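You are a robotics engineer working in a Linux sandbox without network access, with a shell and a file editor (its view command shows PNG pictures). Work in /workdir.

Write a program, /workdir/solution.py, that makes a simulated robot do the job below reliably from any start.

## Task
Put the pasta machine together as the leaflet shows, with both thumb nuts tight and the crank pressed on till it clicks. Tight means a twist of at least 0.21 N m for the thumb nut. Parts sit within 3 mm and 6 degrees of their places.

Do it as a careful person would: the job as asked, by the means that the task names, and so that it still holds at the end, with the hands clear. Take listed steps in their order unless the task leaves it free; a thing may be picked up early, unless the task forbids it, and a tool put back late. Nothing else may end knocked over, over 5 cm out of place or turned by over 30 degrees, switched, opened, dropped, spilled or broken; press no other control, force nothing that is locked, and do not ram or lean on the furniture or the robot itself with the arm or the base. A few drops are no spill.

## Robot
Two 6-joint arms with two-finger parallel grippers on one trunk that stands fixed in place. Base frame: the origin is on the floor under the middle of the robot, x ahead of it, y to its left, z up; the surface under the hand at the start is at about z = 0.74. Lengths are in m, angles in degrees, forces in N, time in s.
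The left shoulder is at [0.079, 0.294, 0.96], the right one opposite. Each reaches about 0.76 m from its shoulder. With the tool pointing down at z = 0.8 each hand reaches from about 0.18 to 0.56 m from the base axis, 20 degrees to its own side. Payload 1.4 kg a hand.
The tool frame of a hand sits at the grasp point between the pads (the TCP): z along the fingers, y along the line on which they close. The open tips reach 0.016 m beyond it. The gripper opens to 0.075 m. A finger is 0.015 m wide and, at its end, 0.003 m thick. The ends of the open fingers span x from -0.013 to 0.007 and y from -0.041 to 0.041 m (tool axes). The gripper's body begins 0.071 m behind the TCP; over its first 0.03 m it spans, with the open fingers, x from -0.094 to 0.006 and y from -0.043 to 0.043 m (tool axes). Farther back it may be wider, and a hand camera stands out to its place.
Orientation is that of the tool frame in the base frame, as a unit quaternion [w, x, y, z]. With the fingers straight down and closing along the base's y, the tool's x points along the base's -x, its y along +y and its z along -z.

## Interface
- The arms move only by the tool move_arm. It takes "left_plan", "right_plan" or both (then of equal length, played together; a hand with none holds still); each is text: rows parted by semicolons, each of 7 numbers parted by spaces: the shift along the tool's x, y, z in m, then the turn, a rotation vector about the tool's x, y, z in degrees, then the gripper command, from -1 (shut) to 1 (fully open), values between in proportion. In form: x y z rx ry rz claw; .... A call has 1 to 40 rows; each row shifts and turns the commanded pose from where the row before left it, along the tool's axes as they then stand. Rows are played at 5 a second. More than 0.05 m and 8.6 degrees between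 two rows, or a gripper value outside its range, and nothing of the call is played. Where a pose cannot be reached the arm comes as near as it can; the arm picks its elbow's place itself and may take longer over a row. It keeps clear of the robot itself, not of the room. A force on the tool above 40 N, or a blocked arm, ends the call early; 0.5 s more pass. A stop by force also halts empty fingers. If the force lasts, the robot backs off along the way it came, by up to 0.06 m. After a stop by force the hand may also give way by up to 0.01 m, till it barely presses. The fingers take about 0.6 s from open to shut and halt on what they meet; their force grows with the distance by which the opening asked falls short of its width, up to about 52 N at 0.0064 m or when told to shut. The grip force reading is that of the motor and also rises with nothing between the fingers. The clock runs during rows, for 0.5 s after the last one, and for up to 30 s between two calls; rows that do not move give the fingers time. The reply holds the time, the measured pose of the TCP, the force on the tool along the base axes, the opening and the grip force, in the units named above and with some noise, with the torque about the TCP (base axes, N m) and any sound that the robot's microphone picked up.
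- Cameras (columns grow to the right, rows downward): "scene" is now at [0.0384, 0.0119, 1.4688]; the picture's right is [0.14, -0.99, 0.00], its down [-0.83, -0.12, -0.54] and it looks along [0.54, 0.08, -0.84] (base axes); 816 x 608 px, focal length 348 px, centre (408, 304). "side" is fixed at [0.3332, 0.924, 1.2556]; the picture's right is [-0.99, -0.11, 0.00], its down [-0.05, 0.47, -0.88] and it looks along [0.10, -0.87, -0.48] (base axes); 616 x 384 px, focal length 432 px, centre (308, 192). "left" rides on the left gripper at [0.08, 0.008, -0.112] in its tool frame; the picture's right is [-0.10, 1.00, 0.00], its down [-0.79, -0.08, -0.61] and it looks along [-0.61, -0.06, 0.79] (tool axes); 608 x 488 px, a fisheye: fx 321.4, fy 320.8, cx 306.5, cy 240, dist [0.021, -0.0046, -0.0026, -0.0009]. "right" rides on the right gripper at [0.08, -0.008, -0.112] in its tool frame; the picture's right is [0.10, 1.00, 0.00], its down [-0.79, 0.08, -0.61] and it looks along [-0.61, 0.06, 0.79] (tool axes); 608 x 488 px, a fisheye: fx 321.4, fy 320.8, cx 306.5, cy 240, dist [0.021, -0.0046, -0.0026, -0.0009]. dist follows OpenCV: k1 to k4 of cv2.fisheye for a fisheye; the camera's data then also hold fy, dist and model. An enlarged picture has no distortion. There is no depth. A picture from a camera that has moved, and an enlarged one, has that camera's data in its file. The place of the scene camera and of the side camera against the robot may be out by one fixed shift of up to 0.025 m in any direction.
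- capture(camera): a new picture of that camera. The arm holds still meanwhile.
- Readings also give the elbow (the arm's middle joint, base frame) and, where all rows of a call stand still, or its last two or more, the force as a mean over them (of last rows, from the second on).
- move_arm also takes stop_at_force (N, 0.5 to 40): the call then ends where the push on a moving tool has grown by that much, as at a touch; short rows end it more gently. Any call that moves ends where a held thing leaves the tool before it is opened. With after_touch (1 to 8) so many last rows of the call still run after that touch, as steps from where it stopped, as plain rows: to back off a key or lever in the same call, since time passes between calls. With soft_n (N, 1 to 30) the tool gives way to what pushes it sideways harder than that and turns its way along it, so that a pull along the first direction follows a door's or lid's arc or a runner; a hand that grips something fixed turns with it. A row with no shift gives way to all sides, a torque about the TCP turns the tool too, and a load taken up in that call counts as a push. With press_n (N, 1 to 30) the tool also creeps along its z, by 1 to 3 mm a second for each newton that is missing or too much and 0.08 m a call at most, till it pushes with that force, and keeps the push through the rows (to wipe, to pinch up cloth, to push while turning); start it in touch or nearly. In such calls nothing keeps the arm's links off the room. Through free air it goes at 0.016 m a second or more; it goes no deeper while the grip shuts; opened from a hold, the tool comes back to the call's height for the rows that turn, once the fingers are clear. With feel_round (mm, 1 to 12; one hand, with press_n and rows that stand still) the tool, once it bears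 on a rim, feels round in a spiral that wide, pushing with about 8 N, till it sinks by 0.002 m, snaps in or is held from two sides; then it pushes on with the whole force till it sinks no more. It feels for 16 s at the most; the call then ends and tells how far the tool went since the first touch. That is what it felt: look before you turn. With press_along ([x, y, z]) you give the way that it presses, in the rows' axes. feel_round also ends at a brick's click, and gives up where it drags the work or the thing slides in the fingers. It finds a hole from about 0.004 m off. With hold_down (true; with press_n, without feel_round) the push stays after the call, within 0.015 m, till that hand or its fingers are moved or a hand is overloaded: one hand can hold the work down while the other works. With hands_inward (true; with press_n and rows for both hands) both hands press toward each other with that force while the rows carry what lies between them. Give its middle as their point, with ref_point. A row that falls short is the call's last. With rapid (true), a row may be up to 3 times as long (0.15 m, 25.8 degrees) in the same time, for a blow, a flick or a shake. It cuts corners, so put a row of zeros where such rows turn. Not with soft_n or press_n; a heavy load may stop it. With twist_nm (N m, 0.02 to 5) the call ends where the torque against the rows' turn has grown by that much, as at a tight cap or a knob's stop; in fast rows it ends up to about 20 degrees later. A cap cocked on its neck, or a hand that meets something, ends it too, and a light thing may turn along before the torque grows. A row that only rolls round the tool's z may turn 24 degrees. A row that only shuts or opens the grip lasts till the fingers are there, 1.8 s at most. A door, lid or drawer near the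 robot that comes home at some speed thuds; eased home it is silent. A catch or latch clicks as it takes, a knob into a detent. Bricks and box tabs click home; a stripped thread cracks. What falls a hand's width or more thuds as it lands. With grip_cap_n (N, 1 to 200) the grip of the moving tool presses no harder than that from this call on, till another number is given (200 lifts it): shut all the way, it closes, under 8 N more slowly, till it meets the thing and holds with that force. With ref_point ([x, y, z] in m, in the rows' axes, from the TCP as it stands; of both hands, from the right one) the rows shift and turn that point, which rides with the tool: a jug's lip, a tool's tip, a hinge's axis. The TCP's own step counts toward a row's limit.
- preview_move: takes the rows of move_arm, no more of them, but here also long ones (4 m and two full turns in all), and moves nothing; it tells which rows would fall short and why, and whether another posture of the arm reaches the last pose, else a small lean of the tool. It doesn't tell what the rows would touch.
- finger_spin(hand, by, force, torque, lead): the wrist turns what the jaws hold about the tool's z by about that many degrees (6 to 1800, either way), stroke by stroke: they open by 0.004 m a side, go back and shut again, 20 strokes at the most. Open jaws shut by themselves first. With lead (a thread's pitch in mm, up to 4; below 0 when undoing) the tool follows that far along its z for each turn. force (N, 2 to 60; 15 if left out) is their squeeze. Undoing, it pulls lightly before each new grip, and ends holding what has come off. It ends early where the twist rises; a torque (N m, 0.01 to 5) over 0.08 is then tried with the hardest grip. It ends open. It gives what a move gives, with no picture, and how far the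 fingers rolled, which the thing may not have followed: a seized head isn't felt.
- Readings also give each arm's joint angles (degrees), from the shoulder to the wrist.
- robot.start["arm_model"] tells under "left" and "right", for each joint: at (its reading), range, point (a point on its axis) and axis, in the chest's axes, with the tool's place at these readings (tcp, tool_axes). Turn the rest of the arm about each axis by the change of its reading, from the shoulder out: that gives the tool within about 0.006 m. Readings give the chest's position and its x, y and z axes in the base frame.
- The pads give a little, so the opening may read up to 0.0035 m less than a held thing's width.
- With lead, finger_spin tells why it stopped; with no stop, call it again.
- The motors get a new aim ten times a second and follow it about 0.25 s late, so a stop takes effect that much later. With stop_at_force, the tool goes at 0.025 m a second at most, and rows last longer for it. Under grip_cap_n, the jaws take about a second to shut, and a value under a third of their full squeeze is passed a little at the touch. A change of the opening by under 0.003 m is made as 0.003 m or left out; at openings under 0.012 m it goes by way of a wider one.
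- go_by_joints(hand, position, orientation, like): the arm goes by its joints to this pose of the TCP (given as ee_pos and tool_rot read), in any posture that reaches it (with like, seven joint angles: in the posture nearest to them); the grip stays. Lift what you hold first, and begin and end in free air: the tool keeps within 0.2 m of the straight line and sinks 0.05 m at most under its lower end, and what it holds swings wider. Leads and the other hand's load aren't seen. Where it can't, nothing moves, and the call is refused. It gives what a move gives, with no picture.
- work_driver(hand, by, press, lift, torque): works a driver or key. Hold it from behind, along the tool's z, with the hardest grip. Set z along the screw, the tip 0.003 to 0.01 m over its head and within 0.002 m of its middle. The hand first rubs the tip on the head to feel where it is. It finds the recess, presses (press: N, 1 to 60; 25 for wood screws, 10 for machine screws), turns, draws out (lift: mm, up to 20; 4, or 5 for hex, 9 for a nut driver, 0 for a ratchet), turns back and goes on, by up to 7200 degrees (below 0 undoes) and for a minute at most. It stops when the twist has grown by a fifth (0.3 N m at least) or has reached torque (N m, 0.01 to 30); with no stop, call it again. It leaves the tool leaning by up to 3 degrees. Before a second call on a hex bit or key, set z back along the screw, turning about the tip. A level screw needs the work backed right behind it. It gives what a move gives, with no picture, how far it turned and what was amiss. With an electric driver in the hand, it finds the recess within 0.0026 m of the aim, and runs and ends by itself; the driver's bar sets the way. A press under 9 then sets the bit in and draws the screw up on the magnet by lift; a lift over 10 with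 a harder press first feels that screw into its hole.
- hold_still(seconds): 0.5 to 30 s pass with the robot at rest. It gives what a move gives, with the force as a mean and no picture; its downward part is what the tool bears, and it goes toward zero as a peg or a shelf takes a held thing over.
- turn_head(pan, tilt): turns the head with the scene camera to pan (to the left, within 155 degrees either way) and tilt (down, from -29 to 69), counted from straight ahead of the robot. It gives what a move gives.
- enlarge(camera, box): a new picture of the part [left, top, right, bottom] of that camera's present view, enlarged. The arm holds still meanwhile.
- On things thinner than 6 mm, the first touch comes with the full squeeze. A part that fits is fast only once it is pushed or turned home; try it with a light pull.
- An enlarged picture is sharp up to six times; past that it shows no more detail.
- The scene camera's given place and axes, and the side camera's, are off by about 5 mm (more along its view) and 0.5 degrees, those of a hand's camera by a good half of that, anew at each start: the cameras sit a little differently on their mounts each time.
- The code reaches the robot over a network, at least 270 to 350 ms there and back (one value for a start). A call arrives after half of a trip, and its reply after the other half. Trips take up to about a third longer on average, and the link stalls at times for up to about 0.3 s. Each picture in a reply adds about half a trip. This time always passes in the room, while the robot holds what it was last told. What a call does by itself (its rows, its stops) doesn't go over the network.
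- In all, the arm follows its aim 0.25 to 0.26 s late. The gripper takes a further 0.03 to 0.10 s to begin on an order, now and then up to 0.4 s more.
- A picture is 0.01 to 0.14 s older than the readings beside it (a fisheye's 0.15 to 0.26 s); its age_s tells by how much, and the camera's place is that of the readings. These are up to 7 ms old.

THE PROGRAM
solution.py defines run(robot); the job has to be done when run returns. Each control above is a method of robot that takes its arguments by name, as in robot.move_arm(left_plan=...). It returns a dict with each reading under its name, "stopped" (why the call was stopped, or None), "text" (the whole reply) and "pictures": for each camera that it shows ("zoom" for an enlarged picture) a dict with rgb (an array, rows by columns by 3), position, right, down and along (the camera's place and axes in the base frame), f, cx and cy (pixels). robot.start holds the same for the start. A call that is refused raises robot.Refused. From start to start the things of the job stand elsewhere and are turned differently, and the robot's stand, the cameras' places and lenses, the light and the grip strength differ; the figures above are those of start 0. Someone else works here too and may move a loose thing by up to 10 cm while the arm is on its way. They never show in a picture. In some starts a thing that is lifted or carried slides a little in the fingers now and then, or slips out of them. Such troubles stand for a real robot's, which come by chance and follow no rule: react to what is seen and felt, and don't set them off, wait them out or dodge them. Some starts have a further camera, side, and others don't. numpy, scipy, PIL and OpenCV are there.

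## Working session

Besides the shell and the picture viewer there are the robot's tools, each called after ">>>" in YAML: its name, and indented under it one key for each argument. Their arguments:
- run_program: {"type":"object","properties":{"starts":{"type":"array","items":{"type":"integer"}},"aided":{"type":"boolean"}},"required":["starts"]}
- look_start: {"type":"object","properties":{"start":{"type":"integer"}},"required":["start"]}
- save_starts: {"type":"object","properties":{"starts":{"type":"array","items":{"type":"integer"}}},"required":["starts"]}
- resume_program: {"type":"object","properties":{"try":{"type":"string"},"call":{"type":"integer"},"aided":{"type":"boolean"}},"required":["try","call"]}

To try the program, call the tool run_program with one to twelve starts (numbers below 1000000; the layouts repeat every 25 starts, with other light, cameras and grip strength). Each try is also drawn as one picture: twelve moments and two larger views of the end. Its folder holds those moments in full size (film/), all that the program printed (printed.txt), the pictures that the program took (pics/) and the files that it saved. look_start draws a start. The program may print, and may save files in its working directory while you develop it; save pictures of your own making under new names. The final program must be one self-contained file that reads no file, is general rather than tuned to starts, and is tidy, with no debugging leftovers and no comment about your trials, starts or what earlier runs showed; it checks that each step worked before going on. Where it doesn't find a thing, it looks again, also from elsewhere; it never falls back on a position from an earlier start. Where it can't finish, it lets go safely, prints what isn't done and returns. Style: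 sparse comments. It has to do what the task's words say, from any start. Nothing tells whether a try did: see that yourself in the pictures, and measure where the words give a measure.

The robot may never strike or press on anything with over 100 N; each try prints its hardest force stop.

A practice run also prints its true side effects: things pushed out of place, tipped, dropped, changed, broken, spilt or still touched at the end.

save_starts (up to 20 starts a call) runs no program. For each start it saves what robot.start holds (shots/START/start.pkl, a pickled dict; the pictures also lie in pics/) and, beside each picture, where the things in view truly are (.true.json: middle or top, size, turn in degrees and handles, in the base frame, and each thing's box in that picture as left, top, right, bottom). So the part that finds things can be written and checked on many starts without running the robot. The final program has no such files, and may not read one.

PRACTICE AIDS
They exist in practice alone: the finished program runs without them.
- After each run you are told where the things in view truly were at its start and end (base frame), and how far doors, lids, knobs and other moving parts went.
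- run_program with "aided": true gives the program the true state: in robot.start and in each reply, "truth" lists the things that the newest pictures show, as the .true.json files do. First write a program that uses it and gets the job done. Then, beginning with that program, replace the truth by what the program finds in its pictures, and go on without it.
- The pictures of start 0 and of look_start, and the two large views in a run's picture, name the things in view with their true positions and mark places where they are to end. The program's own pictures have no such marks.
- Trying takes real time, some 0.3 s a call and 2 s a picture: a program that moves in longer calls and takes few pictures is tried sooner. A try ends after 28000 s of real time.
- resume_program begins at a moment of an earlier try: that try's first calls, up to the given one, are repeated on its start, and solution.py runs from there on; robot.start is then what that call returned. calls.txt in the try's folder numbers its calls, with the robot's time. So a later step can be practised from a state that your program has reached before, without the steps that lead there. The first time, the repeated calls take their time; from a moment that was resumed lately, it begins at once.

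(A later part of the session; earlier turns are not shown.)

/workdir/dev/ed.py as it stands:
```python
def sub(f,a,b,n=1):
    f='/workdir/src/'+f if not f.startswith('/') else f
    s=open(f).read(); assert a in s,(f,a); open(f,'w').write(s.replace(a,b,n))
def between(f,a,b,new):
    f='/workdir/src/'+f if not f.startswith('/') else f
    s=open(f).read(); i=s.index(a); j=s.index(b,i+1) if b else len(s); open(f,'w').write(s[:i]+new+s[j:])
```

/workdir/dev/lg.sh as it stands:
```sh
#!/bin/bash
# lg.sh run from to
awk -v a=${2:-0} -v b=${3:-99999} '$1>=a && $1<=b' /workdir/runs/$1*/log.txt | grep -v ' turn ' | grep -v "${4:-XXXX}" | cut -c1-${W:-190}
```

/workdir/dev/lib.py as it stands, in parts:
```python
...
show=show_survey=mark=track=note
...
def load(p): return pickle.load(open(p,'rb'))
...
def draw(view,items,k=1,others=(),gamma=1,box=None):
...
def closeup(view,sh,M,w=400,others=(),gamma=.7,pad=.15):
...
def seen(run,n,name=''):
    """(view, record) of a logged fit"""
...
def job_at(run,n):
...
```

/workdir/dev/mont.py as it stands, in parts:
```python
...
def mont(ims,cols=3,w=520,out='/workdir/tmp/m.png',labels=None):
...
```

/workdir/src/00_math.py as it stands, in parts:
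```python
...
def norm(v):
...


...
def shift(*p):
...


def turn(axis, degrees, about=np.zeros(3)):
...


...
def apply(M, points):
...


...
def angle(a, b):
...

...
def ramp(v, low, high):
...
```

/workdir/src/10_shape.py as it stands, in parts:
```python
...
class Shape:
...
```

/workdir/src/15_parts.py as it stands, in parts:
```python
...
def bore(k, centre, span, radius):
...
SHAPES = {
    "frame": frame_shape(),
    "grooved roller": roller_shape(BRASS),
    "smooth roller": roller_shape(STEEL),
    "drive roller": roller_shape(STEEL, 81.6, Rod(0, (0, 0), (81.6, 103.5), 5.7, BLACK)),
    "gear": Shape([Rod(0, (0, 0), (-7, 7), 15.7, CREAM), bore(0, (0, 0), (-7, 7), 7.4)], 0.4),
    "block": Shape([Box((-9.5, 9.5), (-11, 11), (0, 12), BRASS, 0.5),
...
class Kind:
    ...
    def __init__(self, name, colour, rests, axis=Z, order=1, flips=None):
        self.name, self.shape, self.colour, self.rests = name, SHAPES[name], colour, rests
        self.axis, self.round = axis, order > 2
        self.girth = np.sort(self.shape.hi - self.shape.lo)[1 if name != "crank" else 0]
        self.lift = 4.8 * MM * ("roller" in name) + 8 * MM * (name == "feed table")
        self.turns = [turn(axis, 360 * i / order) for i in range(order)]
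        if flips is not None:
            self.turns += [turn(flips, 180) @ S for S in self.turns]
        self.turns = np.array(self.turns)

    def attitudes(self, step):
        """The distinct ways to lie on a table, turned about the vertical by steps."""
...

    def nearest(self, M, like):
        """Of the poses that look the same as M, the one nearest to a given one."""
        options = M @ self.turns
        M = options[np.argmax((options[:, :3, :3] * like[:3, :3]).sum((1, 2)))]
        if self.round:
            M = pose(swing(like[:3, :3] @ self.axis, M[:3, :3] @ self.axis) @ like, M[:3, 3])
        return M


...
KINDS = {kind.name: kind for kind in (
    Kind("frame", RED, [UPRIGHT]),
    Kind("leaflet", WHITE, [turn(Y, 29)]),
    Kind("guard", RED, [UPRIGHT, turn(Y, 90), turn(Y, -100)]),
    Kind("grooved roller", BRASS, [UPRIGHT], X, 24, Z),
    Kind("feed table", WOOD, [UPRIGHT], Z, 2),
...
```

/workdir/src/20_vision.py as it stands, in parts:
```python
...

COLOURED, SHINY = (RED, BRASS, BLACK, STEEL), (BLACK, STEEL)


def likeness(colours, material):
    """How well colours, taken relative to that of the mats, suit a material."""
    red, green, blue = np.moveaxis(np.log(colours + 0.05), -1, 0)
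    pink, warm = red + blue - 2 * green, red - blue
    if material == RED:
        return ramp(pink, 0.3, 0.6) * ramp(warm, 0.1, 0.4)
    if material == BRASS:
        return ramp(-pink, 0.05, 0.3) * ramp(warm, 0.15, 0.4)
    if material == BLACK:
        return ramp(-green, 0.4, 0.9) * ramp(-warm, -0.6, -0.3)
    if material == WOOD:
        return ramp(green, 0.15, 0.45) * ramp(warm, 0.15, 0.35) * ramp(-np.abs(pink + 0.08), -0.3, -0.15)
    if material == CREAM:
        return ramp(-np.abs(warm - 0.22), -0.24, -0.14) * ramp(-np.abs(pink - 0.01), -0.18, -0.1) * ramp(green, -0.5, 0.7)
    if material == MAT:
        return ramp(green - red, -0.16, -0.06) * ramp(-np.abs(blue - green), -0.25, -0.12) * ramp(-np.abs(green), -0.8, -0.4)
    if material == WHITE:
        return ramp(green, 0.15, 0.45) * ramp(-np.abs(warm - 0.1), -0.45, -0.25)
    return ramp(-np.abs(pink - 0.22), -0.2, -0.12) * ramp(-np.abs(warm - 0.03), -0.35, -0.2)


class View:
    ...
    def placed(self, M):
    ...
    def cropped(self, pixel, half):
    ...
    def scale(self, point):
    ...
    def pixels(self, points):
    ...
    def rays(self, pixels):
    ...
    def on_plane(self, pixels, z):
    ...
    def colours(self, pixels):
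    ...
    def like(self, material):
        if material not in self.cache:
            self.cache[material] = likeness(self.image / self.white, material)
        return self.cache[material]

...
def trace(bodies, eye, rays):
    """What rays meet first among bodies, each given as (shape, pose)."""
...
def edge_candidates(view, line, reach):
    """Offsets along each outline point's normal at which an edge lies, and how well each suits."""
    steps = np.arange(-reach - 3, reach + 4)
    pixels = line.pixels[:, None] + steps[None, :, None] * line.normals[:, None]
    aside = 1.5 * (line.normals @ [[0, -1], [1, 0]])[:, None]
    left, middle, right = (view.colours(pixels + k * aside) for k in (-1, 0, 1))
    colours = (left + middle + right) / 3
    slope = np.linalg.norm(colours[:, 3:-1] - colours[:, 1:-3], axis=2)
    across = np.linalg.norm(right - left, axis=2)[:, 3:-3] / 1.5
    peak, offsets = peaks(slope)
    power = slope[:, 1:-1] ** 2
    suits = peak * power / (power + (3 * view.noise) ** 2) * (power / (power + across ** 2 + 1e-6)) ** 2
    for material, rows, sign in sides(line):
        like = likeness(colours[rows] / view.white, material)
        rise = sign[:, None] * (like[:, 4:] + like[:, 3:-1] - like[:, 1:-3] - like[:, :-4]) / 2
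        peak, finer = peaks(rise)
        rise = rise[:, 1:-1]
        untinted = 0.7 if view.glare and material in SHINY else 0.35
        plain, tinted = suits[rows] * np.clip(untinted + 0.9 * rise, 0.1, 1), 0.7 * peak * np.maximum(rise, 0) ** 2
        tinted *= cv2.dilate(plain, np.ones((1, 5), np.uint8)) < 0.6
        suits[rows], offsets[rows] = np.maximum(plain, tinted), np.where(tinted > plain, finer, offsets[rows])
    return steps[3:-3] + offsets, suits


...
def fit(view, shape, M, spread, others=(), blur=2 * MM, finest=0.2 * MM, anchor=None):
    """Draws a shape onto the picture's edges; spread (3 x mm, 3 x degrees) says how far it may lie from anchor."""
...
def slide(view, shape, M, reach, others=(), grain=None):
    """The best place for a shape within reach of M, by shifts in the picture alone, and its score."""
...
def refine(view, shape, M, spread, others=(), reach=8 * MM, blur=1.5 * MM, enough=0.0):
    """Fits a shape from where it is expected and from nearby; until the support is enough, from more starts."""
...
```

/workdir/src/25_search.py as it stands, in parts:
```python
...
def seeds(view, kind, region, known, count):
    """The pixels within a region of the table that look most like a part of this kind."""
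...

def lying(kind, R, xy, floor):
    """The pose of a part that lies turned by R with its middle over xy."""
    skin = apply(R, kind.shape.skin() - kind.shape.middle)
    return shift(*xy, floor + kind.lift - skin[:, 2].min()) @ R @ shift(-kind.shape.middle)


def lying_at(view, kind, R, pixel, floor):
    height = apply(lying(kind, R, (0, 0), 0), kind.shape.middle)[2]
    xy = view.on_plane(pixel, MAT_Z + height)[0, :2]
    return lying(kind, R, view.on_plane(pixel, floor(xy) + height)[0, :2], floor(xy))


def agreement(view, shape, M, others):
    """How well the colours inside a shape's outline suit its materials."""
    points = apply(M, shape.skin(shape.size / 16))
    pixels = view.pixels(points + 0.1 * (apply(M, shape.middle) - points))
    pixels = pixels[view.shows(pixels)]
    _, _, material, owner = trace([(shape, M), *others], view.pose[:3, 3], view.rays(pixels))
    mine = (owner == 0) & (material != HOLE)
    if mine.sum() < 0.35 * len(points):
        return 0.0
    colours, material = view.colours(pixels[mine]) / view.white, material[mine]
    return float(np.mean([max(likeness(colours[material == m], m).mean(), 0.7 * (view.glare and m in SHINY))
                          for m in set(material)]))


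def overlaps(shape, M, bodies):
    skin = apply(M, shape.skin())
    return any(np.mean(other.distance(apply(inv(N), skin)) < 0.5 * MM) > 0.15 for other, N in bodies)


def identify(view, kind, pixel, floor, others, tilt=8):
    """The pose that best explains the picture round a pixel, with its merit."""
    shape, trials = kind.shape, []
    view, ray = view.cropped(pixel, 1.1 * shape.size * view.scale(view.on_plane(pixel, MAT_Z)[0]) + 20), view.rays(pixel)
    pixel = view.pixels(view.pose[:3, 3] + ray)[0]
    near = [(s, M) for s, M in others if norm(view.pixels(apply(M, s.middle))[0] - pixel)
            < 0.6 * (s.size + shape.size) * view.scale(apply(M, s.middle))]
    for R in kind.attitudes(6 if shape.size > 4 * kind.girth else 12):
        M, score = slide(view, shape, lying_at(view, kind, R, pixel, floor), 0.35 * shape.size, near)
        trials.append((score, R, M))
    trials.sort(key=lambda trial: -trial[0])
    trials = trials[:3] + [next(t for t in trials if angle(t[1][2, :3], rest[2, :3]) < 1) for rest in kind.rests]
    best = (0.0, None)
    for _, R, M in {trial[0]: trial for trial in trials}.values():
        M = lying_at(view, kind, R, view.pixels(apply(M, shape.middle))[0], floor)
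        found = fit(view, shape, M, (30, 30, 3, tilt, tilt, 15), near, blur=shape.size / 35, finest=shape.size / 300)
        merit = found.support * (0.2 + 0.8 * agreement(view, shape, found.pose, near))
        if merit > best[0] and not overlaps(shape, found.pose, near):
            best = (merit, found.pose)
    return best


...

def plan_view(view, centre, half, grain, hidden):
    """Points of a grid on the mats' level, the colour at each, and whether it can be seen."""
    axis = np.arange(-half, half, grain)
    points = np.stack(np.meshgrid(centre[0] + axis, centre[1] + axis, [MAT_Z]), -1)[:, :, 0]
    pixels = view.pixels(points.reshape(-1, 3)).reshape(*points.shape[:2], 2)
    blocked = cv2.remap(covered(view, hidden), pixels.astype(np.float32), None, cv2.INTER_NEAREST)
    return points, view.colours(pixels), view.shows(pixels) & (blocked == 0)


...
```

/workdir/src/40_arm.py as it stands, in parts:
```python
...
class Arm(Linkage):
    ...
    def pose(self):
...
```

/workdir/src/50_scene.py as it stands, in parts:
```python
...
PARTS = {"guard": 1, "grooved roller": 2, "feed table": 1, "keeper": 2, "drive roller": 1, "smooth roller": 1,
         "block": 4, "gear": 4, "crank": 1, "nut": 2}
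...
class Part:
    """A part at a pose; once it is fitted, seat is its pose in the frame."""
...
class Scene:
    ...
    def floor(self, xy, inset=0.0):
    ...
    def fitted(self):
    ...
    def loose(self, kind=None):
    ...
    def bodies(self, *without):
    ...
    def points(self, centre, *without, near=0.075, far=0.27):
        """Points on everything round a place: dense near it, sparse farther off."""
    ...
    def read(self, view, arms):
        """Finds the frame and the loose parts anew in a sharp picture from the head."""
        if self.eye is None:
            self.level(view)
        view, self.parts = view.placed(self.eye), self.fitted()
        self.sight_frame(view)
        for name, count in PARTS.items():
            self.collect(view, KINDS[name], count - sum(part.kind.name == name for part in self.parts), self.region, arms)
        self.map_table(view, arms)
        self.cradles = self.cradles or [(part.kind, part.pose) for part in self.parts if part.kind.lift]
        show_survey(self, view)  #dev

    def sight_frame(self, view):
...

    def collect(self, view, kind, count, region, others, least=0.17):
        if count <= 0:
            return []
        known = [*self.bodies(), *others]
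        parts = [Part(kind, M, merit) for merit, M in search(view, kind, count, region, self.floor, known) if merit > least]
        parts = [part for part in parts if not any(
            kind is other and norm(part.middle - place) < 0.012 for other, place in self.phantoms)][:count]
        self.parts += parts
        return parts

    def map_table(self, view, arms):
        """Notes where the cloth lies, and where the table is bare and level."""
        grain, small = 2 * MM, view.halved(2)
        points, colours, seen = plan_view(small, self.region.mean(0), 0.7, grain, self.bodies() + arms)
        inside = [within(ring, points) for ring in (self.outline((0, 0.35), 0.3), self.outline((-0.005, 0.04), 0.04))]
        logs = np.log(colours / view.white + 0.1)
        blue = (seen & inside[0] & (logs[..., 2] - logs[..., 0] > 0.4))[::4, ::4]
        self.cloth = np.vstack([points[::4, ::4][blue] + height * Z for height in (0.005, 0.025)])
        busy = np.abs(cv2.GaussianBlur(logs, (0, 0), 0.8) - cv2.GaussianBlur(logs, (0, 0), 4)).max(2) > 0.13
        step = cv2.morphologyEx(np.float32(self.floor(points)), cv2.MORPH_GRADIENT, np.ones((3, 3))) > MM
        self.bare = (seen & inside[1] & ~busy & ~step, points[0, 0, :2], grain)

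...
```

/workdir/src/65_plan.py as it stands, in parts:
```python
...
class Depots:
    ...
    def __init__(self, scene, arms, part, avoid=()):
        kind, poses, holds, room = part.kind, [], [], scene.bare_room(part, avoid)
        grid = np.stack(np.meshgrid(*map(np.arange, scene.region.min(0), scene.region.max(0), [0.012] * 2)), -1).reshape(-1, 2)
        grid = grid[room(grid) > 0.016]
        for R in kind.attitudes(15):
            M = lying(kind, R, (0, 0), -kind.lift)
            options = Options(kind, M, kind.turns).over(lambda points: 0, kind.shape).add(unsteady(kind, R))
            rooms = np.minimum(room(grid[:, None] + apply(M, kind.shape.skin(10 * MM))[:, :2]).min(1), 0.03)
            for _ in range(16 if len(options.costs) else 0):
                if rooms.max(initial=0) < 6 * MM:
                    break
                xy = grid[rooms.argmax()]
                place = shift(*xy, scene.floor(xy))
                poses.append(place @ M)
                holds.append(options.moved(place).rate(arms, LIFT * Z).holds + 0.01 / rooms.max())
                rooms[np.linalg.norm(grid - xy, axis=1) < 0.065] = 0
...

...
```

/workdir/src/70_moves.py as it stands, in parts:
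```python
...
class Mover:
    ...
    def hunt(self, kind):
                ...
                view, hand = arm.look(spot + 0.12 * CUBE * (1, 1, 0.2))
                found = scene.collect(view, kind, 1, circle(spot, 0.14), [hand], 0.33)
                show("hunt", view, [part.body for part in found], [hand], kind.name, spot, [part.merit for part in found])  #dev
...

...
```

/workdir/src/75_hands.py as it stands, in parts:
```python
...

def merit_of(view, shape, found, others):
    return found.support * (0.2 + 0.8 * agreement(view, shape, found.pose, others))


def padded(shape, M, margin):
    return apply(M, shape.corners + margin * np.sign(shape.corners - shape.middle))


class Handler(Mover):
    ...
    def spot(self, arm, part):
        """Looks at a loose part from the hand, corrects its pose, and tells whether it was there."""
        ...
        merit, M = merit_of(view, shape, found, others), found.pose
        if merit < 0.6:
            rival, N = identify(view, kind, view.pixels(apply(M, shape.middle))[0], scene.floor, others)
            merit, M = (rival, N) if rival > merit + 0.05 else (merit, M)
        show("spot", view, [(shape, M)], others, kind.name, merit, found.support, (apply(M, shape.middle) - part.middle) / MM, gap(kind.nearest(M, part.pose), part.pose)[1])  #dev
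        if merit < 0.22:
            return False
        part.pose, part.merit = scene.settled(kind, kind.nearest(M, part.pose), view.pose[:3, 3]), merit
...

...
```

View /workdir/tmp/m.png

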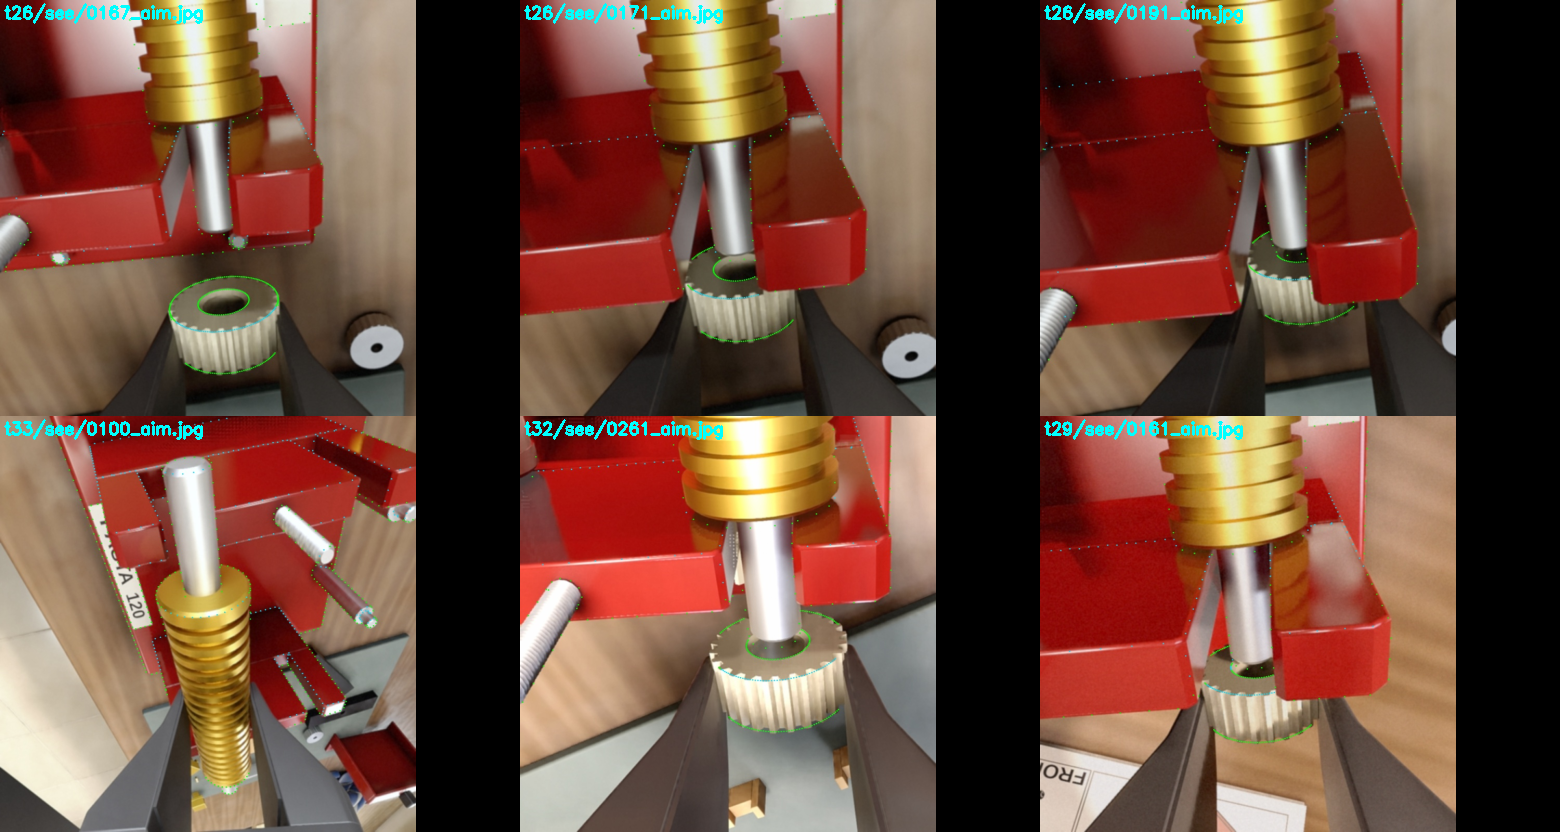

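```bash
cd /workdir/dev; ls ../runs/038_start31 ../runs/038_start31/film | head -40 | xargs; cat > /tmp/e.py <<'EOF'
from ed import *
sub('15_parts.py','"gear": Shape([Rod(0, (0, 0), (-7, 7), 15.7, CREAM), bore(0, (0, 0), (-7, 7), 7.4)], 0.4),','"gear": Shape([Rod(0, (0, 0), (-7, 7), 15.53, CREAM), bore(0, (0, 0), (-7, 7), 7.3)], 0.4),')
sub('15_parts.py','''    def nearest(self, M, like):''','''    def slants(self, count):
        """Ways to lie propped up on an edge or on another thing."""
        random = np.random.default_rng(2)
        for i in range(count):
            yaw, side, tilt = random.uniform((0, 0, 10), (360, 360, 50))
            yield turn(Z, yaw) @ turn(X, tilt) @ turn(Z, side) @ self.rests[i % len(self.rests)]

    def nearest(self, M, like):''')
sub('20_vision.py','''def likeness(colours, material):
    """How well colours, taken relative to that of the mats, suit a material."""''','''def likeness(colours, material, glare=False):
    """How well colours, taken relative to that of the mats, suit a material."""''')
sub('20_vision.py','''        return ramp(green, 0.15, 0.45) * ramp(warm, 0.15, 0.35) * ramp(-np.abs(pink + 0.08), -0.3, -0.15)''',
'''        return ramp(green + glare * warm, 0.15, 0.45) * ramp(warm, 0.15, 0.35) * ramp(-np.abs(pink + 0.08), -0.3, -0.15)''')
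sub('20_vision.py','''        return ramp(-np.abs(warm - 0.22), -0.24, -0.14) * ramp(-np.abs(pink - 0.01), -0.18, -0.1) * ramp(green, -0.5, 0.7)''',
'''        tint = ramp(warm + 0.07 * ramp(green, 0.3, 0.5), -0.02, 0.08) * ramp(-warm, -0.46, -0.36)
        return tint * ramp(-np.abs(pink - 0.01), -0.16, -0.08) * ramp(green, -0.5, 0.7)''')
sub('20_vision.py','likeness(self.image / self.white, material)','likeness(self.image / self.white, material, self.glare)')
between('25_search.py','''    colours, material = view.colours(pixels[mine]) / view.white''','def overlaps','''    colours, material, shares = view.colours(pixels[mine]), material[mine], []
    for m in set(material):
        own = colours[material == m]
        like = np.maximum(likeness(own / view.white, m, view.glare), 0.7 * (view.glare and m == BRASS) * (own.min(1) > 190))
        shares.append(max(like.mean(), 0.7 * (view.glare and m in SHINY)))
    return float(np.mean(shares))


def merit_of(view, shape, found, others):
    return found.support * (0.2 + 0.8 * agreement(view, shape, found.pose, others))


''')
between('75_hands.py','def merit_of','def padded','')
between('25_search.py','def lying(kind','def agreement','''def lying(kind, R, xy, floor):
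    """The pose of a part that lies turned by R with its middle over xy; floor gives the height under points."""
    skin = apply(R, kind.shape.skin(kind.shape.size / 12) - kind.shape.middle)
    return shift(*xy, kind.lift + np.max(floor(xy + 0.8 * skin[:, :2]) - skin[:, 2])) @ R @ shift(-kind.shape.middle)


def lying_at(view, kind, R, pixel, floor):
    M = lying(kind, R, view.on_plane(pixel, MAT_Z + kind.girth / 2)[0, :2], floor)
    return lying(kind, R, view.on_plane(pixel, apply(M, kind.shape.middle)[2])[0, :2], floor)


''')
between('25_search.py','def identify','def plan_view','''def identify(view, kind, pixel, floor, others, tilt=8, slanted=False):
    """The pose that best explains the picture round a pixel, with its merit."""
    shape, trials = kind.shape, []
    view, ray = view.cropped(pixel, 1.1 * shape.size * view.scale(view.on_plane(pixel, MAT_Z)[0]) + 20), view.rays(pixel)
    pixel = view.pixels(view.pose[:3, 3] + ray)[0]
    near = [(s, M) for s, M in others if norm(view.pixels(apply(M, s.middle))[0] - pixel)
            < 0.6 * (s.size + shape.size) * view.scale(apply(M, s.middle))]
    for R in kind.slants(300) if slanted else kind.attitudes(6 if shape.size > 4 * kind.girth else 12):
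        M, score = slide(view, shape, lying_at(view, kind, R, pixel, floor), 0.35 * shape.size, near)
        trials.append((score, R, M))
    trials.sort(key=lambda trial: -trial[0])
    trials = trials[:12] if slanted else trials[:3] + [
        t for rest in kind.rests for t in [t for t in trials if angle(t[1][2, :3], rest[2, :3]) < 1][:1 + view.glare]]
    best = (0.0, None)
    for _, R, M in {trial[0]: trial for trial in trials}.values():
        M = lying_at(view, kind, R, view.pixels(apply(M, shape.middle))[0], floor)
        found = fit(view, shape, M, (30, 30, 3, tilt, tilt, 15), near, blur=shape.size / 35, finest=shape.size / 300)
        merit = merit_of(view, shape, found, near)
        if merit > best[0] and not overlaps(shape, found.pose, near):
            best = (merit, found.pose)
    return best


def mistaken(view, kind, merit, M, floor, others):
    """Whether what looks like a gear is rather a nut, or the other way round."""
    rival = KINDS.get({"gear": "nut", "nut": "gear"}.get(kind.name))
    return bool(rival) and identify(view, rival, view.pixels(apply(M, kind.shape.middle))[0], floor, others)[0] > merit + 0.03


def search(view, kind, count, region, floor, known, tilt=8, hints=()):
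    """Poses for parts of a kind, the best first, each with its merit; hints are poses that they had before."""
    shape, found = kind.shape, []

    def distinct():
        kept = []
        for merit, M in sorted((f for f in found if f[0] > 0), key=lambda f: -f[0]):
            if not overlaps(shape, M, [(shape, other) for _, other in kept]):
                kept.append((merit, M))
        return kept

    for M in hints:
        again = refine(view, shape, M, (2, 2, 1, 2, 2, 2), known, 4 * MM)
        moved = np.linalg.norm(apply(again.pose, shape.corners) - apply(M, shape.corners), axis=1).max()
        merit = merit_of(view, shape, again, known)
        found.append((merit + 0.08, M) if moved < 5 * MM and merit > 0.2 else (merit, again.pose))
    for pixel in seeds(view, kind, region, known, 3 * count + 9):
        sure = [(shape, M) for merit, M in distinct() if merit > 0.45]
        if len(sure) >= count:
            break
        if trace(sure, view.pose[:3, 3], view.rays(pixel))[3][0] < 0:
            merit, M = identify(view, kind, pixel, floor, known, tilt)
            found += [] if 0.15 < merit < 0.45 and mistaken(view, kind, merit, M, floor, known) else [(merit, M)]
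    return distinct()


''')
sub('65_plan.py','M = lying(kind, R, (0, 0), -kind.lift)','M = lying(kind, R, np.zeros(2), lambda points: -kind.lift)')
between('50_scene.py','        view, self.parts = view.placed(self.eye), self.fitted()','        self.map_table','''        view, before, self.parts = view.placed(self.eye), self.loose(), self.fitted()
        self.sight_frame(view)
        for name, count in PARTS.items():
            count -= sum(part.kind.name == name for part in self.parts)
            self.collect(view, KINDS[name], count, self.region, arms, [p.pose for p in before if p.kind.name == name])
''')
between('50_scene.py','    def collect(','    def map_table','''    def collect(self, view, kind, count, region, others, hints=(), least=0.17):
        if count <= 0:
            return []
        found = search(view, kind, count, region, self.floor, [*self.bodies(), *others], hints=hints)
        parts = [Part(kind, M, merit) for merit, M in found if merit > least]
        parts = [part for part in parts if part.merit > 0.45 or not any(
            kind is other and norm(part.middle - place) < 0.012 for other, place in self.phantoms)][:count]
        self.parts += parts
        return parts

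''')
sub('70_moves.py','[hand], 0.33)','[hand], least=0.3)')
between('75_hands.py','        if merit < 0.6:','        show("spot"','''        pixel = view.pixels(apply(M, shape.middle))[0]
        for enough, tilt, slanted, margin in ((0.7, 8, False, 0.04), (0.5, 15, True, 0.1)):
            if merit < enough:
                rival, N = identify(view, kind, pixel, scene.floor, others, tilt, slanted)
                merit, M = (rival, N) if rival > merit + margin else (merit, M)
''')
sub('75_hands.py','        if merit < 0.22:\n','        if merit < 0.2 or (merit < 0.45 and mistaken(view, kind, merit, M, scene.floor, others)):\n')
EOF
PYTHONPATH=$PYTHONPATH:. python3 /tmp/e.py
cat > t_spot.py <<'EOF'
from lib import *
import lib
from multiprocessing import Pool
cv2.setNumThreads(1)
def one(a):
    run,n=a; job=job_at(run,n); arm=job.arms[0]; v,rec=seen(run,n,'spot'); sh,M=rec['items'][0]; name=[k for k in SHAPES if SHAPES[k] is sh][0]
    arm.tints=[]; v.white=np.float32(95*job.scene.white/job.scene.white[1]); arm.look=lambda p:(v,rec['others'][0]); job.neighbours=lambda p:rec['others'][1:]
    part=Part(KINDS[name],M); out=[]; lib.show=lambda nm,view,items,others,*a: out.append((draw(view,items,1,others,.75),a)); t=time.time()
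    ok=job.spot(arm,part); im,a=out[0]
    return im,f'{run[-2:]}:{n} {name[:5]} {a[1]:.2f} {ok}',time.time()-t,a[4]
if __name__=='__main__':
    R=Pool(2).map(one,[(f'{sys.argv[1]}_start{s}',n) for s,n in eval(sys.argv[2])],1)
    for r in R: print(r[1],'%.1fs turned %.0f'%r[2:])
    mont([r[0] for r in R],6,300,labels=[r[1] for r in R])
EOF
rm -f ../tmp/m.png; python3 t_spot.py 038 "[(32,373),(32,388),(31,573),(28,363),(33,581),(33,568),(31,816),(26,366),(26,132),(27,115),(26,570),(26,468),(26,450),(27,378),(27,388),(30,238),(30,250),(29,257),(29,192),(28,815),(31,992),(31,1062),(26,232),(26,432)]"
```

```text
../runs/038_start31: calls.txt ck film film.png log.txt pics printed.txt raw raw.txt see solution.py track.pkl ../runs/038_start31/film: 00_0s.png 01_61s.png 02_137s.png 03_220s.png 04_337s.png 05_510s.png 06_719s.png 07_847s.png 08_1042s.png 09_1284s.png 10_1641s.png 11_1971s.png
32:373 block 0.23 True 2.7s turned 1
32:388 block 0.10 False 0.8s turned 90
31:573 block 0.59 True 0.4s turned 2
28:363 block 0.49 True 1.6s turned 0
33:581 nut 0.53 True 1.8s turned 63
33:568 nut 0.56 True 1.9s turned 69
31:816 nut 0.14 False 1.2s turned 89
26:366 smoot 0.25 True 2.3s turned 0
26:132 drive 0.37 True 3.1s turned 0
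27:115 groov 0.42 True 2.5s turned 0
26:570 gear 0.00 False 0.9s turned 5
26:468 gear 0.20 True 1.5s turned 0
26:450 gear 0.09 False 1.4s turned 1
27:378 gear 0.08 False 1.3s turned 3
27:388 gear 0.07 False 1.2s turned 17
30:238 gear 0.10 False 1.2s turned 10
30:250 gear 0.53 True 0.1s turned 0
29:257 gear 0.08 False 1.7s turned 3
29:192 gear 0.32 True 1.8s turned 0
28:815 feed  0.81 True 0.1s turned 0
31:992 feed  0.90 True 0.1s turned 0
31:1062 crank 0.41 True 5.2s turned 0
26:232 gear 0.53 True 0.1s turned 0
26:432 gear 0.22 True 1.6s turned 8
```

View /workdir/tmp/m.png

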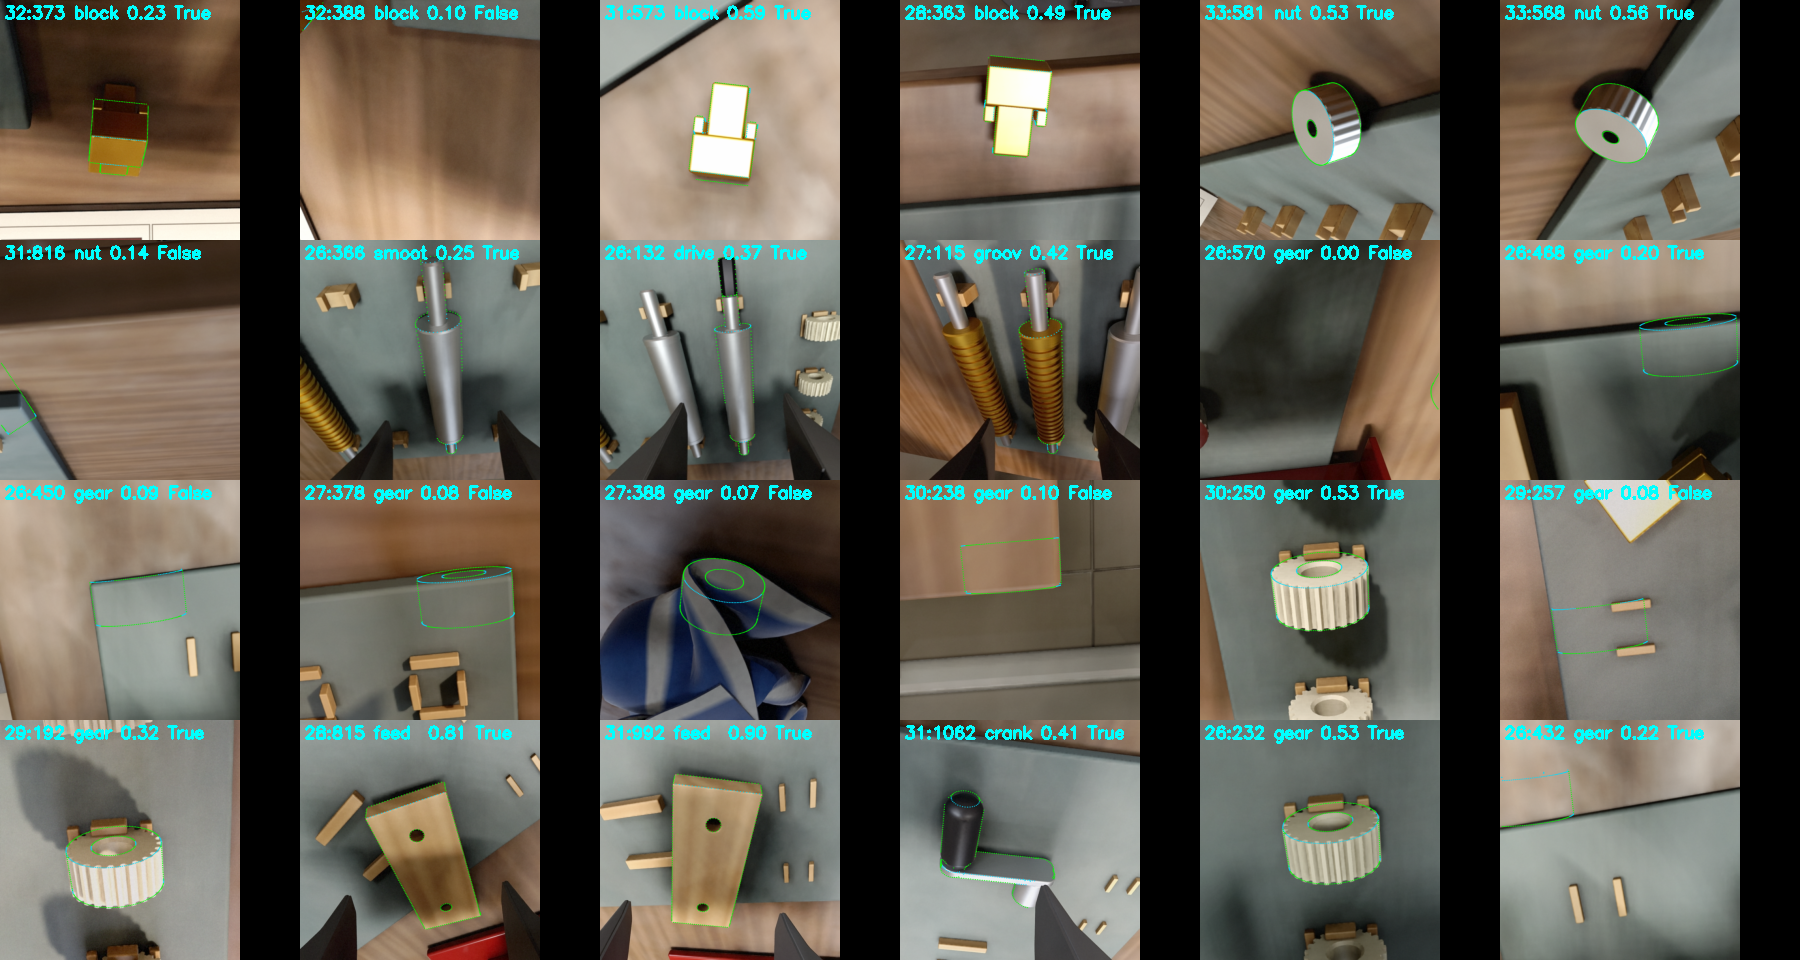

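```bash
cd /workdir/dev; cat > /tmp/e.py <<'EOF'
from ed import *
sub('20_vision.py','COLOURED, SHINY = (RED, BRASS, BLACK, STEEL), (BLACK, STEEL)','COLOURED, SHINY = (RED, BRASS, BLACK, STEEL), (BRASS, BLACK, STEEL)')
between('25_search.py','''    colours, material, shares = ''','def merit_of','''    colours, material = view.colours(pixels[mine]) / view.white, material[mine]
    return float(np.mean([max(likeness(colours[material == m], m, view.glare).mean(), 0.7 * (view.glare and m in SHINY))
                          for m in set(material)]))


''')
sub('15_parts.py','''        self.turns = [turn(axis''','''        self.least = 0.19 if "roller" in name or name == "crank" else 0.27
        self.turns = [turn(axis''')
sub('75_hands.py','if merit < 0.2 or','if merit < kind.least or')
sub('70_moves.py','[hand], least=0.3)','[hand], least=kind.least + 0.06)')
EOF
PYTHONPATH=$PYTHONPATH:. python3 /tmp/e.py
rm -f ../tmp/m.png; python3 t_spot.py 038 "[(32,373),(32,388),(31,573),(28,363),(32,399),(32,324),(33,309),(28,339),(27,115),(27,318),(26,107),(32,80)]"
```

```text
32:373 block 0.30 True 2.3s turned 1
32:388 block 0.11 False 0.7s turned 90
31:573 block 0.55 True 0.4s turned 2
28:363 block 0.52 True 0.4s turned 0
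32:399 block 0.59 True 0.5s turned 0
32:324 block 0.75 True 0.1s turned 1
33:309 block 0.68 True 0.5s turned 0
28:339 block 0.55 True 0.5s turned 1
27:115 groov 0.44 True 2.3s turned 0
27:318 groov 0.45 True 2.2s turned 0
26:107 groov 0.43 True 2.4s turned 0
32:80 groov 0.46 True 2.5s turned 0
```

View /workdir/tmp/m.png

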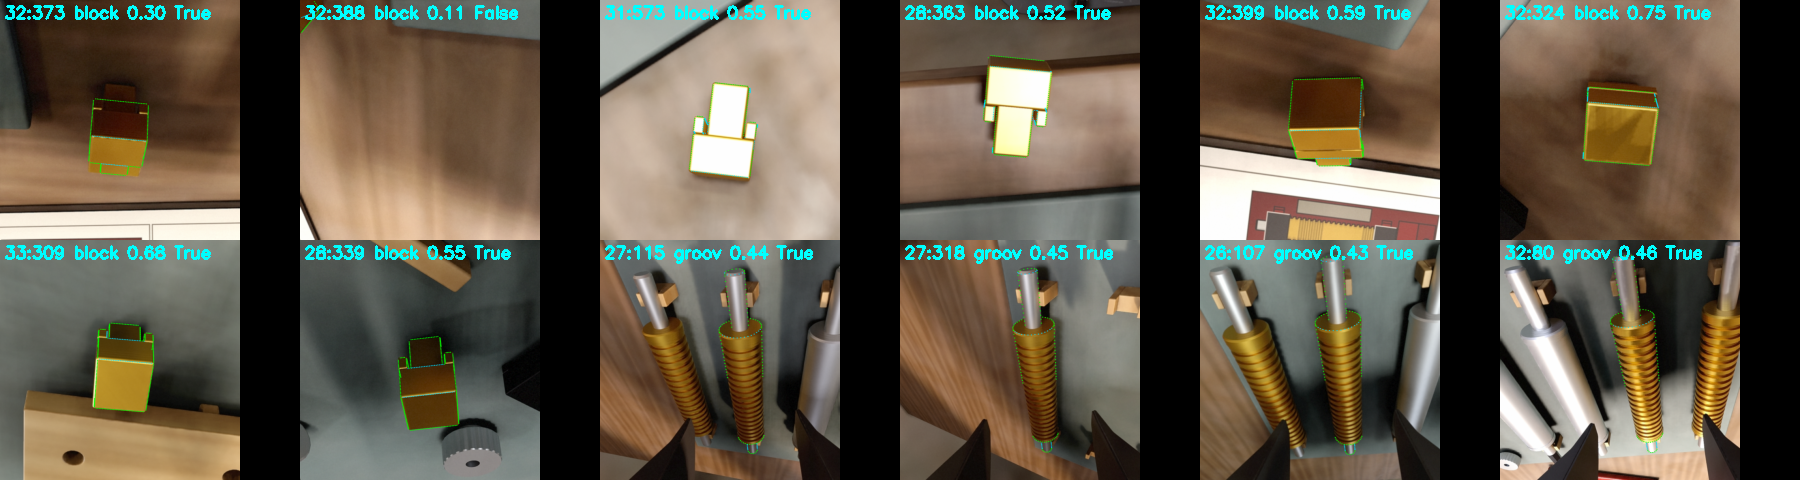

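```bash
cd /workdir/dev; W=150 ./lg.sh 038_start32 322 402 'peck\|aim' | head -40; cat > /tmp/a.py <<'EOF'
from lib import *
job=job_at('038_start32',373); v,rec=seen('038_start32',373,'spot'); sh,M=rec['items'][0]; kind=KINDS['block']; v.white=np.float32(95*job.scene.white/job.scene.white[1])
px=v.pixels(apply(M,sh.middle))[0]; print(v.noise,M.round(2)); T=[]
for R in kind.attitudes(12):
    N,sc=slide(v,sh,lying_at(v,kind,R,px,job.scene.floor),.35*sh.size,rec['others']); N=lying_at(v,kind,R,v.pixels(apply(N,sh.middle))[0],job.scene.floor)
    f=fit(v,sh,N,(30,30,3,8,8,15),rec['others'],blur=sh.size/35,finest=sh.size/300); T.append((f.support,sc,f.pose))
T.sort(key=lambda t:-t[0]); print([(round(a,2),round(b,2),p[2,:3].round(1)) for a,b,p in T[:6]], sorted([round(t[1],2) for t in T])[::-1][:8])
mont([closeup(v,sh,t[2],400,gamma=.5) for t in T[:4]],4,400)
EOF
rm -f ../tmp/m.png; PYTHONPATH=$PYTHONPATH:. python3 /tmp/a.py
```

```text
322 SEE seated front crank side block 0.65 [0.38 0.16 -0.27] [0.37 -0.26 -0.47]
322 MARK front crank side block t=539 real=769 cpu=75
322 plan back crank side block [0.50 -0.23 0.75] 1.40 (1 1) False
324 SEE spot block 0.56 0.56 [0.15 0.93 -2.45] 5.67
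329 at grip [0.87 1.11 1.36] [0.02 0.47 -0.36 -0.02 -0.17 -0.02]
330 gripped 21.10 22.00 [0.41 1.16 0.96]
332 lifted 21.10 [-0.06 -0.31 -0.20 -0.05 -0.10 0.26] [3.40 0.50 -0.50]
332 MARK taken t=553 real=782 cpu=76
335 SEE held block 0.75 [2.10 -0.20 -0.52] [0.95 5.76 -0.53]
338 hover 21.89 [-0.11 0.07 0.00] [0.01 0.21 -0.71 0.20 -0.10 0.10]
339 SEE held block 0.76 [-0.15 0.04 0.30] [-0.05 0.16 0.09]
339 MARK hover t=561 real=794 cpu=77
342 SEE held block 0.70 [0.05 0.04 -0.17] [-0.01 0.13 -0.08]
342 home? -0.22 [-0.12 -0.29 0.00]
346 SEE seated back crank side block 0.68 [1.04 0.60 0.55] [-0.21 0.45 0.34]
346 MARK back crank side block t=570 real=808 cpu=78
346 plan front gear side block [0.54 -0.47 0.76] 1.91 (1 70) False
350 SEE spot block 0.74 0.74 [-3.63 -1.48 0.51] 0.60
352 at grip [-0.32 -0.29 0.69] [0.10 0.10 0.25 -0.02 -0.07 -0.11]
353 gripped 21.10 22.00 [-1.33 0.61 0.61]
355 lifted 21.10 [0.04 -0.53 0.40 -0.44 -0.15 -0.06] [-2.10 0.30 -2.60]
355 MARK taken t=583 real=820 cpu=78
359 SEE held block 0.78 [0.83 0.08 0.17] [-0.20 -0.90 -0.32]
362 hover 20.02 [-0.26 0.31 0.00] [-0.18 -0.03 -0.45 0.10 -0.14 -0.02]
363 SEE held block 0.72 [0.02 0.16 -0.04] [-0.76 -0.01 -0.30]
363 MARK hover t=594 real=834 cpu=79
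367 SEE held block 0.75 [0.13 -0.08 -0.24] [0.38 0.12 0.21]
367 home? -0.57 [1.08 0.11 0.00]
371 SEE seated front gear side block 0.75 [1.50 0.11 -0.02] [0.05 -2.13 -0.50]
371 MARK front gear side block t=605 real=853 cpu=80
371 plan back gear side block [0.63 -0.24 0.75] 2.48 (1 138) False
373 SEE spot block 0.21 0.31 [21.23 -0.67 -10.77] 120.94
373 SETBACK the block is not where it was seen
381 SURVEY [418.34 -35.02] -110.31 guar0.53 feed0.58 keep0.84 keep0.70 cran0.29 nut0.51 nut0.46
383 SEE hunt block [0.44 0.01 0.76] ()
386 SEE hunt block [0.58 -0.30 0.76] (0.60)
386 plan back gear side block [0.63 -0.24 0.75] 4.36 (1 70) False
388 SEE spot block 0.11 0 [53.54 -34.47 1.38] 175.35
388 SETBACK the block is not where it was seen
396 SURVEY [418.35 -35.01] -110.30 guar0.54 feed0.59 keep0.84 keep0.70 bloc0.75 cran0.28 nut0.51 nut0.40
4.054678916931152 [[ 0.04 -0.09 -1.    0.65]
 [-0.01 -1.    0.09 -0.24]
 [-1.    0.   -0.04  0.74]
 [ 0.    0.    0.    1.  ]]
[(0.37, 0.27, array([-1., -0., -0.])), (0.34, 0.46, array([ 0.1, -0. ,  1. ])), (0.32, 0.37, array([ 0., -0.,  1.])), (0.32, 0.42, array([ 0., -0.,  1.])), (0.32, 0.29, array([ 0., -0.,  1.])), (0.32, 0.4, array([ 0., -0.,  1.]))] [0.47, 0.47, 0.46, 0.42, 0.4, 0.39, 0.39, 0.39]
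```

View /workdir/tmp/m.png

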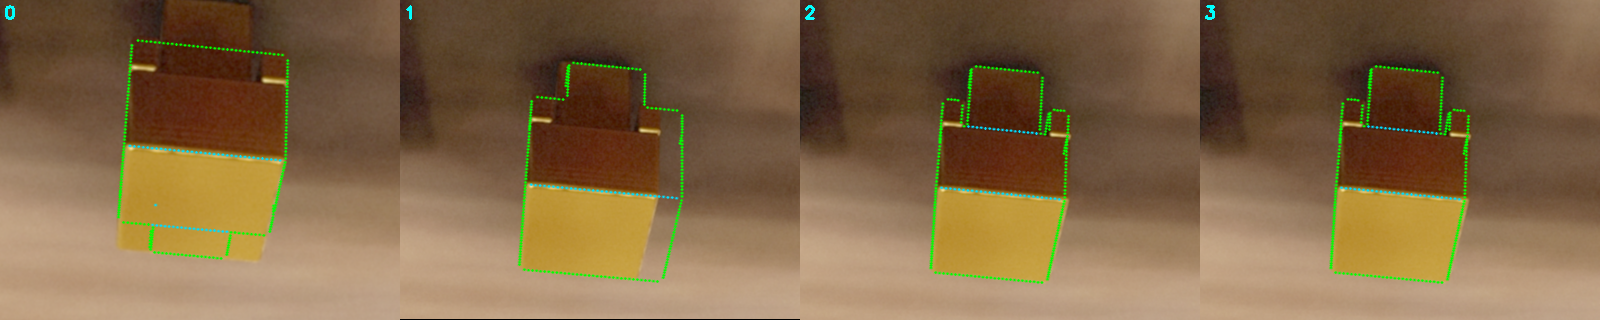

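```bash
cd /workdir/dev; cat > /tmp/e.py <<'EOF'
from ed import *
sub('20_vision.py','''    suits = peak * power / (power + (3 * view.noise) ** 2) * (power''','''    faintest = 3 * view.noise * np.clip(colours[:, 3:-3].mean(2) / 90, 0.45, 1)
    suits = peak * power / (power + faintest ** 2) * (power''')
sub('75_hands.py','((0.7, 8, False, 0.04), (0.5, 15, True, 0.1))','((0.7, 8, False, 0.07), (0.5, 15, True, 0.12))')
EOF
cat > /tmp/b.py <<'EOF'
from lib import *
from multiprocessing import Pool
cv2.setNumThreads(1)
def one(s):
    d=f'/workdir/runs/038_start{s}'; out=[]; job=job_at(d,100)
    for f in sorted(glob.glob(d+'/see/*_spot.pkl')+glob.glob(d+'/see/*_aim.pkl')[::4]):
        n=int(f.split('/')[-1][:4]); nm=f.split('_')[-1][:-4]; v,rec=seen(d,n,nm); v.white=np.float32(95*job.scene.white/job.scene.white[1])
        for i,(sh,M) in enumerate(rec['items']):
            name=([k for k in SHAPES if SHAPES[k] is sh]+['machine'])[0]; o=rec['others']+rec['items'][:i]+rec['items'][i+1:]
            fo=fit(v,sh,M,(3,3,2,3,3,3),o,blur=MM); out.append((nm,name,s,n,fo.support,norm(apply(fo.pose,sh.middle)-apply(M,sh.middle))/MM))
    return out
R=sum(Pool(2).map(one,range(26,34)),[]); pickle.dump(R,open(sys.argv[1],'wb'))
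EOF
PYTHONPATH=$PYTHONPATH:. python3 /tmp/b.py /tmp/R0.pkl; PYTHONPATH=$PYTHONPATH:. python3 /tmp/e.py; PYTHONPATH=$PYTHONPATH:. python3 /tmp/b.py /tmp/R1.pkl; PYTHONPATH=$PYTHONPATH:. python3 /tmp/a.py | tail -1; python3 - <<'EOF'
import pickle,numpy as np
A,B=[sorted(pickle.load(open(f'/tmp/R{i}.pkl','rb')),key=lambda r:r[:4]) for i in (0,1)]
for k in sorted({a[:2] for a in A}):
    a=np.array([x[4:] for x in A if x[:2]==k]); b=np.array([x[4:] for x in B if x[:2]==k])
    print(k,len(a),np.percentile(a[:,0],[0,20,50]).round(2),np.percentile(b[:,0],[0,20,50]).round(2),np.percentile(a[:,1],[50,90]).round(2),np.percentile(b[:,1],[50,90]).round(2))
EOF
```

```text
[(0.42, 0.27, array([-1., -0., -0.])), (0.37, 0.4, array([ 0., -0.,  1.])), (0.37, 0.37, array([ 0., -0.,  1.])), (0.37, 0.29, array([ 0., -0.,  1.])), (0.37, 0.42, array([ 0., -0.,  1.])), (0.35, 0.35, array([-0.,  1.,  0.]))] [0.47, 0.47, 0.46, 0.42, 0.4, 0.39, 0.39, 0.39]
('aim', 'block') 12 [0.6  0.68 0.71] [0.62 0.68 0.74] [0.13 0.23] [0.13 0.24]
('aim', 'drive roller') 8 [0.37 0.46 0.54] [0.38 0.47 0.54] [0.06 0.19] [0.07 0.13]
('aim', 'gear') 28 [0.24 0.31 0.4 ] [0.25 0.35 0.44] [0.31 0.64] [0.28 0.74]
('aim', 'grooved roller') 9 [0.39 0.44 0.51] [0.42 0.46 0.53] [0.05 0.33] [0.07 0.24]
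('aim', 'guard') 1 [0.59 0.59 0.59] [0.59 0.59 0.59] [0.4 0.4] [0.29 0.29]
('aim', 'keeper') 8 [0.63 0.67 0.7 ] [0.68 0.7  0.73] [0.03 0.07] [0.02 0.09]
('aim', 'machine') 72 [0.25 0.41 0.48] [0.27 0.45 0.5 ] [0.18 1.  ] [0.21 0.87]
('aim', 'nut') 1 [0.79 0.79 0.79] [0.79 0.79 0.79] [0.04 0.04] [0.02 0.02]
('aim', 'smooth roller') 5 [0.37 0.37 0.48] [0.39 0.4  0.5 ] [0.34 0.96] [0.33 0.96]
('spot', 'block') 20 [0.4  0.67 0.74] [0.44 0.72 0.77] [0.52 1.1 ] [0.51 1.06]
('spot', 'crank') 1 [0.49 0.49 0.49] [0.52 0.52 0.52] [0.19 0.19] [0.17 0.17]
('spot', 'drive roller') 8 [0.36 0.38 0.4 ] [0.39 0.41 0.42] [0.21 0.39] [0.17 0.43]
('spot', 'feed table') 5 [0.78 0.8  0.87] [0.82 0.85 0.89] [0.03 0.07] [0.03 0.08]
('spot', 'gear') 63 [0.17 0.34 0.54] [0.2  0.36 0.54] [0.73 2.34] [0.79 2.25]
('spot', 'grooved roller') 14 [0.4  0.45 0.48] [0.48 0.5  0.53] [0.23 1.46] [0.26 1.24]
('spot', 'guard') 2 [0.76 0.76 0.76] [0.78 0.79 0.79] [0.03 0.05] [0.04 0.05]
('spot', 'keeper') 7 [0.43 0.57 0.63] [0.53 0.55 0.7 ] [0.1  0.17] [0.13 0.6 ]
('spot', 'nut') 12 [0.11 0.44 0.66] [0.12 0.45 0.67] [0.09 0.86] [0.08 0.94]
('spot', 'smooth roller') 7 [0.31 0.36 0.41] [0.36 0.41 0.43] [0.29 0.64] [0.29 0.67]
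```

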